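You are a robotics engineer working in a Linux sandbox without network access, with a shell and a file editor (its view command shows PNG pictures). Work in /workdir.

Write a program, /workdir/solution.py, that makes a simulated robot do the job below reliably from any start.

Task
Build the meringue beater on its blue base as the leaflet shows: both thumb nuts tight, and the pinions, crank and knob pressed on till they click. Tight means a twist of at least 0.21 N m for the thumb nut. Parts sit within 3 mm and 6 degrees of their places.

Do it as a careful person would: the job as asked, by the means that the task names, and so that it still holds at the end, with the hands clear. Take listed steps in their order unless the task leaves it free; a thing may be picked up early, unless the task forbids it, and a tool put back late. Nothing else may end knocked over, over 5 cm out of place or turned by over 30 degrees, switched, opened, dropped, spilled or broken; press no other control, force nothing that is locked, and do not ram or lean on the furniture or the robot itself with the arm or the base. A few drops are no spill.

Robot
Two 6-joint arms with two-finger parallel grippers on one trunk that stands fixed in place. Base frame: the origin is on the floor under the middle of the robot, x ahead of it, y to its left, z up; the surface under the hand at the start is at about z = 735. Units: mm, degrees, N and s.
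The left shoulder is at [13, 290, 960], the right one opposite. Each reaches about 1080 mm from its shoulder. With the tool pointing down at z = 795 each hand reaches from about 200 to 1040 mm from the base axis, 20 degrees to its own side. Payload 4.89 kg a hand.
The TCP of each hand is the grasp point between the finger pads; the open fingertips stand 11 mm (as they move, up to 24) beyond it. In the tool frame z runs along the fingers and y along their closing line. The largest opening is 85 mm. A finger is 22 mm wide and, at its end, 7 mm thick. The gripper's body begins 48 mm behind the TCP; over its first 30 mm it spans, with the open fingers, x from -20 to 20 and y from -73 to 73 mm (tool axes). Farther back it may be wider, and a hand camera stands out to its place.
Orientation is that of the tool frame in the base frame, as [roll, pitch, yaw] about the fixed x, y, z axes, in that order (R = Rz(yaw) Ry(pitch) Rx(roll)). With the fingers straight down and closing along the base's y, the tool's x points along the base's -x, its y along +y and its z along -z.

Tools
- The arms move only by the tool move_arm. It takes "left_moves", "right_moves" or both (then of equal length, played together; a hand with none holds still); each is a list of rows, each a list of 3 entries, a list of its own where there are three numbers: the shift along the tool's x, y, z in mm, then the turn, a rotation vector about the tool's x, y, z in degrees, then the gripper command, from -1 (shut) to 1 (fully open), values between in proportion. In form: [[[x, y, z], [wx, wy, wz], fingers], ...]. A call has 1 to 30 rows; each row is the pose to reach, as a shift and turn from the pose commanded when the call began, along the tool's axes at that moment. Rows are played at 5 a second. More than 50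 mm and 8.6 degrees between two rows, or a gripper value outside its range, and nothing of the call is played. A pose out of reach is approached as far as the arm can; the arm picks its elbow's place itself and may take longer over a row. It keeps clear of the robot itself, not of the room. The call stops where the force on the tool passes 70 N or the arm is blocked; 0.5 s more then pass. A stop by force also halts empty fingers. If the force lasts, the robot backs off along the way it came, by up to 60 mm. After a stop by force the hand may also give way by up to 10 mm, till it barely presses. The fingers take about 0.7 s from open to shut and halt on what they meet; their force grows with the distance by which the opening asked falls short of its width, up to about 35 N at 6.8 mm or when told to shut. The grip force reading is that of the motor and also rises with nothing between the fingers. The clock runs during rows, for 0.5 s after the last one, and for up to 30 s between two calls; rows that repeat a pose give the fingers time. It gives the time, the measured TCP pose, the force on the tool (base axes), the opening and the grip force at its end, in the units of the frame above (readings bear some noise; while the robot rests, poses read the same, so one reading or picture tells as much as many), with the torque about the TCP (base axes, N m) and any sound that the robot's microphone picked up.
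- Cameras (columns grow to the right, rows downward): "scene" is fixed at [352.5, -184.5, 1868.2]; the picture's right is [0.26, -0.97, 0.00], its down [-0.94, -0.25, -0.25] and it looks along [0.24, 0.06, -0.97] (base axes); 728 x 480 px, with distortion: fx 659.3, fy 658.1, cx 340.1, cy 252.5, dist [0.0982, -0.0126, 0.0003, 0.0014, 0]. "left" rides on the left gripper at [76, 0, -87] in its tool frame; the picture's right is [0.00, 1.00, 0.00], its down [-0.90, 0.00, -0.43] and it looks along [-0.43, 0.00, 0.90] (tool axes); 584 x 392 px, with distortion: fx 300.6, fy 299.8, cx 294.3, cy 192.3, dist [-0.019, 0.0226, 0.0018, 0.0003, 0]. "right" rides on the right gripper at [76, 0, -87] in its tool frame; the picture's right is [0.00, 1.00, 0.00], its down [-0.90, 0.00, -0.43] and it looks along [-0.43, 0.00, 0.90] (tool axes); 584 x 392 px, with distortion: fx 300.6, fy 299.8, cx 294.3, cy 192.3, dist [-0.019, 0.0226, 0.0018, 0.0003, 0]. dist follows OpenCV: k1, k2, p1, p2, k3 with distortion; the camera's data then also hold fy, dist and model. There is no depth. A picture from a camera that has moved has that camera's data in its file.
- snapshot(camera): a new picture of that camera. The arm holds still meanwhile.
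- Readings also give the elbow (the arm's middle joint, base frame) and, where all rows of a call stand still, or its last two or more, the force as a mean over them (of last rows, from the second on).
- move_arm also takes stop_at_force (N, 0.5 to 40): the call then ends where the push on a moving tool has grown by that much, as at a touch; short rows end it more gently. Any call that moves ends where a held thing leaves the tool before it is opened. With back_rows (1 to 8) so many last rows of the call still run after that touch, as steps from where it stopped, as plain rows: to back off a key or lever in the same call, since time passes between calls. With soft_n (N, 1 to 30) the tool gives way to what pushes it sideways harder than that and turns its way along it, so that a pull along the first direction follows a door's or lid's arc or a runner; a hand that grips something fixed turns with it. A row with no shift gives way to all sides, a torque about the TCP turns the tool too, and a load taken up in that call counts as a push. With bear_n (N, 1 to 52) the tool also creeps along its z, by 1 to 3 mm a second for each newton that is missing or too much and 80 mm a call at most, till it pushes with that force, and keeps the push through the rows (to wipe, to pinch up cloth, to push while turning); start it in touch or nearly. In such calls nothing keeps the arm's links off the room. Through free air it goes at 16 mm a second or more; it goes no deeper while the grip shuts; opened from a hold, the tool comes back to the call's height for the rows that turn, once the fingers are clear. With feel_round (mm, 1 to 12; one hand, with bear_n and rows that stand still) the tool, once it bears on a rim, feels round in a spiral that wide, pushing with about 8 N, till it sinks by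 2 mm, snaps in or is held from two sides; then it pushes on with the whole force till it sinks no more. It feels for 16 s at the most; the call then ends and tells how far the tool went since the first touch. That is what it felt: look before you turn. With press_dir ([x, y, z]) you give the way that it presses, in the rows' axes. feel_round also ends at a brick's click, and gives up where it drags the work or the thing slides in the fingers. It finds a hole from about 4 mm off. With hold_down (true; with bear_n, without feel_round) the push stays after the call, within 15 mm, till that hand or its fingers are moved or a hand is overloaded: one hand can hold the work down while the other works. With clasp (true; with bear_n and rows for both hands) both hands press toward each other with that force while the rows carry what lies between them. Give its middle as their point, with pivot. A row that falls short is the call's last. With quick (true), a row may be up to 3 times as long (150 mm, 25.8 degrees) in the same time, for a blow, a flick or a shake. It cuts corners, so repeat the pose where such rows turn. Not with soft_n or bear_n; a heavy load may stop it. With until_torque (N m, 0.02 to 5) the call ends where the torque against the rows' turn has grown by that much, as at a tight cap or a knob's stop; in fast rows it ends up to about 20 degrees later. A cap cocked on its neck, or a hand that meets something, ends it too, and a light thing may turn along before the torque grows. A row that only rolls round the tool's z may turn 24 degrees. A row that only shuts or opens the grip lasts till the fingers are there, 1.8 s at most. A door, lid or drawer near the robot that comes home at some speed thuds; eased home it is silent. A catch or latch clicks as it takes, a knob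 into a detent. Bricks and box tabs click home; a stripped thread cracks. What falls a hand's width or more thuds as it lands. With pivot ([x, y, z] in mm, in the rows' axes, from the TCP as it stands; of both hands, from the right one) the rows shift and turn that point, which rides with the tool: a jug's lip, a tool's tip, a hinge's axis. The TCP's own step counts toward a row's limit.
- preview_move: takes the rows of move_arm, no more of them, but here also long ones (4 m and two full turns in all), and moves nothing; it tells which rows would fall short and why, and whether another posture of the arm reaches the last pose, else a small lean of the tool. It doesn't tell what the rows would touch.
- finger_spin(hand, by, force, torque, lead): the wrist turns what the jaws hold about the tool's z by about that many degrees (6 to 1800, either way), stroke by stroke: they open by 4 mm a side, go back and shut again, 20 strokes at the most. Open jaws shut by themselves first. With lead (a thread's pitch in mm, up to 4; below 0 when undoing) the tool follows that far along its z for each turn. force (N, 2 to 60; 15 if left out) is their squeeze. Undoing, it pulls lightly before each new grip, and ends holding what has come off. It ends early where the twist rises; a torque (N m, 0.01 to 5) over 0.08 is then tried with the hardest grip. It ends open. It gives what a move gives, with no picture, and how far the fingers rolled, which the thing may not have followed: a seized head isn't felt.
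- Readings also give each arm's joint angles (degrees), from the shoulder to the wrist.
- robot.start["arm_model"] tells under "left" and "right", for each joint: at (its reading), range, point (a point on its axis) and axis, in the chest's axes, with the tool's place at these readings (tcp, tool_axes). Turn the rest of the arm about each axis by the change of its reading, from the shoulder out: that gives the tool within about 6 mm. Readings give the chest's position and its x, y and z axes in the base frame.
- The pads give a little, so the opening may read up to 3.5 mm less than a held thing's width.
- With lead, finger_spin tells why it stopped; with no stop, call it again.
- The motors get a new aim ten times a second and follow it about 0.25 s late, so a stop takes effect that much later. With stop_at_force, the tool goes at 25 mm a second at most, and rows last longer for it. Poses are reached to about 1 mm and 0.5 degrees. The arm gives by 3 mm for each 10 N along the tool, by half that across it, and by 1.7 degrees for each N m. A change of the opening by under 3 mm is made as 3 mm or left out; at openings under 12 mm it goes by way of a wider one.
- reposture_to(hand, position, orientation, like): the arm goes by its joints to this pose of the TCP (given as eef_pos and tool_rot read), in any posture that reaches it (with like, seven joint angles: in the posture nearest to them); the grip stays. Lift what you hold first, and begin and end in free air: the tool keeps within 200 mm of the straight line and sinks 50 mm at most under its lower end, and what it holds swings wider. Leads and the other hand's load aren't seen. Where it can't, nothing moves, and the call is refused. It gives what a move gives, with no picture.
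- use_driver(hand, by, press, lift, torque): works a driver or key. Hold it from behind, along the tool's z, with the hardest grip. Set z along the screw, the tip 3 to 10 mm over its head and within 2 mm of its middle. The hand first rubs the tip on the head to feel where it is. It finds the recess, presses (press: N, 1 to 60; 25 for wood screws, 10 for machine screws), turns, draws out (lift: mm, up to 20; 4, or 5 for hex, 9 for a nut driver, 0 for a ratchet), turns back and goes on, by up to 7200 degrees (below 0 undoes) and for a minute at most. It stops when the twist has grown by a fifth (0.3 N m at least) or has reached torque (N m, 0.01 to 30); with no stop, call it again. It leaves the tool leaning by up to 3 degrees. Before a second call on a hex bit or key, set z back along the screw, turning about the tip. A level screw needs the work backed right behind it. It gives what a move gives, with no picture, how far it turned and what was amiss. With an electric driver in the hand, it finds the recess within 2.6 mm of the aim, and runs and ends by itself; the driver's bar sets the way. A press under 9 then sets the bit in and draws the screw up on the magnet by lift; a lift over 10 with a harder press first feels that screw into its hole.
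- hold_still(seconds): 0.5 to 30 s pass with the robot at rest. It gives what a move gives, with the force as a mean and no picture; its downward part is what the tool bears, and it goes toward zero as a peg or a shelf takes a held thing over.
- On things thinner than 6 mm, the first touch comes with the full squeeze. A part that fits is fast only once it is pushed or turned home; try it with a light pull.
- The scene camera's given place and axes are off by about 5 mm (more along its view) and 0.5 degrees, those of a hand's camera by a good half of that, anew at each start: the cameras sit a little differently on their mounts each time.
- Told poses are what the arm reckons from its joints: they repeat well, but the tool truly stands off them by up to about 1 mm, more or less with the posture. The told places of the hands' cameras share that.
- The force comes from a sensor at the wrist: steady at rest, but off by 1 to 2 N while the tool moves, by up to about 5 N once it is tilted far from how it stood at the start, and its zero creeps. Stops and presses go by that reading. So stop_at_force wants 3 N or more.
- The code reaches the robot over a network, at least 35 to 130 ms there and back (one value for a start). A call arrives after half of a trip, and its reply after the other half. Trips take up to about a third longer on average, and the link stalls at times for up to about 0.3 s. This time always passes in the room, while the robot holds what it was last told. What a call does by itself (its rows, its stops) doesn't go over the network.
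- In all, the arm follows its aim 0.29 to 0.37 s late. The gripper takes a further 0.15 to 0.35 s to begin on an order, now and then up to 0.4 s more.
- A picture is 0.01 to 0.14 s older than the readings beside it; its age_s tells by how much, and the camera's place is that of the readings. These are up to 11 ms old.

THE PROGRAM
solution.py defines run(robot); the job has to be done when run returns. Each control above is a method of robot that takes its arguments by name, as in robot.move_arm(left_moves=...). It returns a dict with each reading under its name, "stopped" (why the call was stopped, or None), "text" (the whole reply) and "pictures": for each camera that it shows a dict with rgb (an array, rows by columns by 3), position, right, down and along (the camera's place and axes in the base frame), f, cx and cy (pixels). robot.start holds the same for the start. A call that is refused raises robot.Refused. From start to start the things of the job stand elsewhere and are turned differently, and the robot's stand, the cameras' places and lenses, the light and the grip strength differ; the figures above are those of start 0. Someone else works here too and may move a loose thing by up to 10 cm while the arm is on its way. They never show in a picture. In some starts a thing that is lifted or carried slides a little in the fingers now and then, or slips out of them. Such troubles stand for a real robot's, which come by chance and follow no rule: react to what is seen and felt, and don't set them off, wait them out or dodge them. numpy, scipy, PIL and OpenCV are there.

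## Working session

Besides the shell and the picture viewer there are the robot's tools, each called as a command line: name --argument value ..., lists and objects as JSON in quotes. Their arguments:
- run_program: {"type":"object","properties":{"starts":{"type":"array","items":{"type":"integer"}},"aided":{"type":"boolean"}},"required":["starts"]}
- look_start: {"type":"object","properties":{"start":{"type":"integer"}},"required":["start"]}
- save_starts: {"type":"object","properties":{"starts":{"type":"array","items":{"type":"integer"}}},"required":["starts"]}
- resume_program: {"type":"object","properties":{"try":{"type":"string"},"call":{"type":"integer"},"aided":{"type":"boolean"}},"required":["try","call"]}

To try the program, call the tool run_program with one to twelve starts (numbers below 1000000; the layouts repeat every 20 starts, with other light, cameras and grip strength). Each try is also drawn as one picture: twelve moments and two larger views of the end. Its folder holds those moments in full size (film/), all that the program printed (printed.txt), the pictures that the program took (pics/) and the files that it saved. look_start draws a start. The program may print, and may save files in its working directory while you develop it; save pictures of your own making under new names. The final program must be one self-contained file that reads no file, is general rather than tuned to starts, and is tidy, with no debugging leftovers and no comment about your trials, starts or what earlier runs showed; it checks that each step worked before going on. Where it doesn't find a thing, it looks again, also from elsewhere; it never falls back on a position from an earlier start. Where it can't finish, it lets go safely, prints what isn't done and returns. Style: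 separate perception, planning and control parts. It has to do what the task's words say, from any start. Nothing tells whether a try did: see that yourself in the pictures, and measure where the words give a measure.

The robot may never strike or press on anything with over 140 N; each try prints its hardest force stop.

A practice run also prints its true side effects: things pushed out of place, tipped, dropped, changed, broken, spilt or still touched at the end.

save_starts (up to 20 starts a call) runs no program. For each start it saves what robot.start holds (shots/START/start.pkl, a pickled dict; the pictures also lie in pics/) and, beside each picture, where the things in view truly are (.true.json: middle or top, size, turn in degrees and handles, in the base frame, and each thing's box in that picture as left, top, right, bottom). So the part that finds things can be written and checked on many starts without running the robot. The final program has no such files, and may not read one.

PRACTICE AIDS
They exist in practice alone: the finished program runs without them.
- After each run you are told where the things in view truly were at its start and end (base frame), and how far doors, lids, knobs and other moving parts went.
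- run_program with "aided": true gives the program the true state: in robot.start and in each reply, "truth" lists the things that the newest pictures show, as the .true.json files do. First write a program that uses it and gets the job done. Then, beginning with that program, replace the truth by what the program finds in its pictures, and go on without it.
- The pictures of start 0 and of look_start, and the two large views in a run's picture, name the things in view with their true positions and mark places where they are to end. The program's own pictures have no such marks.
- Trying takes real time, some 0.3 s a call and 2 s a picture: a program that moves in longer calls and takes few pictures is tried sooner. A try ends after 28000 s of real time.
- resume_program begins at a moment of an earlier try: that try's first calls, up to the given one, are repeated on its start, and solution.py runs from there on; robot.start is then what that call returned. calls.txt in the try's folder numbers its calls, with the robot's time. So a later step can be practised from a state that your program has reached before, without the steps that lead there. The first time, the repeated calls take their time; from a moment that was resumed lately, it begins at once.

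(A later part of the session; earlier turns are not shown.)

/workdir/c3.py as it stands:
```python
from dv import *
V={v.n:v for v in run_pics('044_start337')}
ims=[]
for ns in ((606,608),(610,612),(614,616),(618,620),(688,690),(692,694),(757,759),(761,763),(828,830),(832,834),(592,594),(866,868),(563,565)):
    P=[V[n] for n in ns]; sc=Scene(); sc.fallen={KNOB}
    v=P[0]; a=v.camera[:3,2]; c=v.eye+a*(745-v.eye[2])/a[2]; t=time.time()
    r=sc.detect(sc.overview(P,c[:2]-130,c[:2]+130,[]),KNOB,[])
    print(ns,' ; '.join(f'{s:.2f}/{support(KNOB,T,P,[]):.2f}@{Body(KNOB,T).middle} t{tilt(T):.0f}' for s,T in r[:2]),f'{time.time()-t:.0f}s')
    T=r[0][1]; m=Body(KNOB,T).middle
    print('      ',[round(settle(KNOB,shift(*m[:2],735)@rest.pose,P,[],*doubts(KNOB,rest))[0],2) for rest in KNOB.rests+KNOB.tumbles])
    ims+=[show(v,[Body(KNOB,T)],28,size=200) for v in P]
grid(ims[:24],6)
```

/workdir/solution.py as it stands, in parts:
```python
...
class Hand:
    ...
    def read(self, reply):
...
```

```bash
cd /workdir && cmp solution.py tmp/final_g.py && echo same && wc -l solution.py && cat m1.py && echo ------ && cat c2.py && ls -d */ && ls runs 2>/dev/null | tail -20
```

```text
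same
2697 solution.py
import numpy as np
R={400:((680,-55,-89),(681,-56),(680,-56),(700,-56),(701,-79,924,-88),(702,-104,937)),
401:((760,-109,-89),(760,-110),(760,-110),(780,-109),(780,-132,924,-90),(781,-157,938)),
402:((822,-26,-89),(822,-26),(822,-27),(842,-27),(842,-51,924,-90),(842,-77,936)),
403:((679,-57,-90),(678,-58),(679,-57),(699,-58),(698,-82,924,-91),(697,-107,936)),
404:((700,-33,-91),(700,-34),(700,-33),(720,-34),(720,-58,924,-89),(720,-84,937)),
405:((806,-86,-83),(806,-86),(806,-86),(825,-84),(828,-107,924,-81),(832,-132,937)),
406:((768,-48,-144),(768,-48),(768,-48),(780,-64),(761,-78,924,-144),(741,-93,938)),
407:((762,-101,170),(762,-100),(763,-101),(759,-121),(736,-117,924,172),(711,-113,937)),
408:((821,-95,-92),(821,-95),(821,-95),(841,-96),(841,-120,924,-91),(840,-145,937)),
409:((811,-38,-80),(811,-39),(811,-38),(830,-35),(834,-58,924,-80),(838,-84,937)),
410:((654,-58,-91),(654,-58),(655,-58),(675,-59),(674,-83,924,-93),(672,-108,936)),
412:((682,-56,-87),(682,-56),(682,-55),(702,-55),(703,-79,924,-86),(705,-104,936))}
np.set_printoptions(precision=1,suppress=True)
for k,(b,j,d,g,c,n) in R.items():
    a=np.radians(b[2]); M=np.array([[np.cos(a),np.sin(a)],[-np.sin(a),np.cos(a)]]); L=lambda p:M@(np.array(p[:2])-b[:2])
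    e=np.r_[L(n)-(48,19.7),n[2]-938]; ec=np.r_[L(c)-(23,19.7),c[2]-924]
    print(k,'gear',L(g)-(0,19.7),'crank',ec,c[3]-b[2],'knob',e,round(np.linalg.norm(e),1),'vs crank',round(np.linalg.norm(e-ec),1))
------
from dv import *
ims=[]
for run,c in (('050_start400',(681,-56,860)),('050_start401',(760,-110,860)),('050_start405',(806,-86,860)),('050_start407',(762,-100,860))):
    V=run_pics(run); c=np.array(c,float)
    sc=[]
    for v in V[len(V)//3:]:
        d=c-v.eye; el=np.degrees(np.arcsin(-d[2]/np.linalg.norm(d)))
        u=v.project(c)
        if (c-v.eye)@v.camera[:3,2]>50 and 40<u[0]<544 and 30<u[1]<300: sc.append((el+np.linalg.norm(d)/40,v))
    sc.sort(key=lambda t:t[0])
    for s,v in sc[:4]: ims.append(show(v,[],half=110,size=300,c=c,label=run[-3:]))
grid(ims,4)
__pycache__/
pics/
runs/
shots/
src/
start0/
state/
tmp/
050_start406
050_start407
050_start408
050_start409
050_start410
050_start412
051_start402
051_start403
052_start411
052_start413
052_start414
052_start415
052_start416
052_start417
052_start418
052_start419
052_start422
052_start423
052_start424
052_start430
```

```bash
cd /workdir && grep -nE "open\(|pickle|truth|imwrite|\.save\(|start [0-9]|trial|earlier run|TODO|debug" solution.py | head -20; python -c "import ast;ast.parse(open('solution.py').read());print('parse ok')"
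```

```text
parse ok
```

```bash
cd /workdir && ls runs/052_start411 && ls runs/052_start411/film | head -30 && tail -30 runs/052_start411/printed.txt && sed -e "s/for run,c in .*/for run,c in (('052_start413',(800,-93,860)),('052_start418',(827,-44,860))):/" c2.py > c3.py && timeout 200 python c3.py && ls -la tmp/a.png
```

```text
calls.txt
film
film.png
pics
printed.txt
solution.py
00_0s.png
01_75s.png
02_120s.png
03_157s.png
04_235s.png
05_329s.png
06_465s.png
07_656s.png
08_955s.png
09_1122s.png
10_1358s.png
11_1564s.png
Trouble: the whisk slipped out of the fingers.
The beater is built.
-rw-r--r-- 1 agent agent 1086096 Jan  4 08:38 tmp/a.png
```

View /workdir/tmp/a.png

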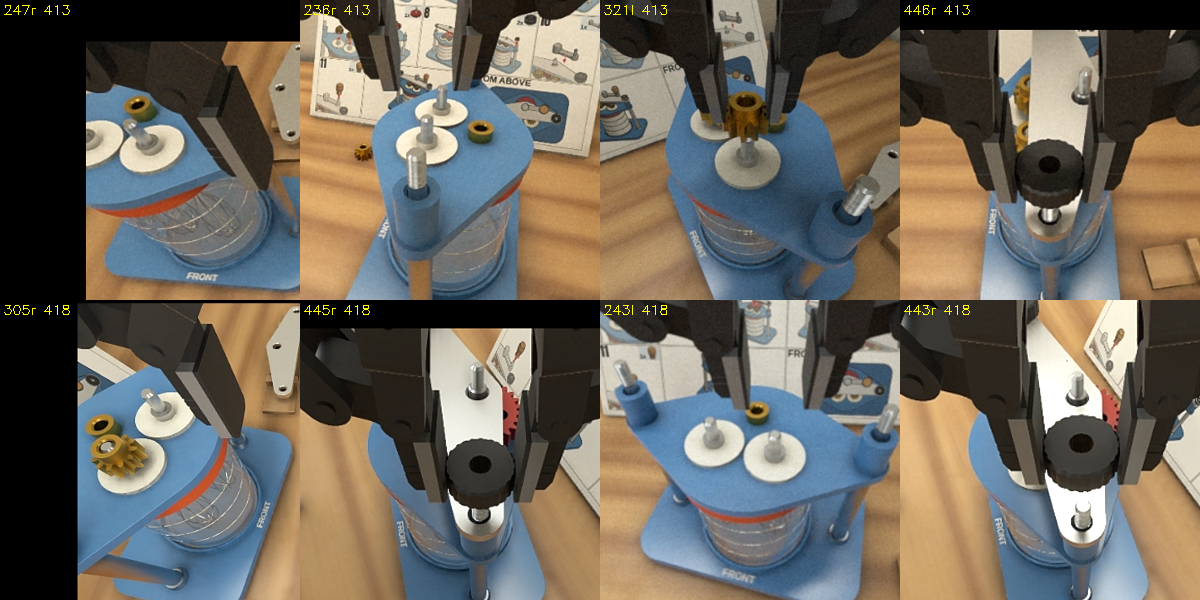

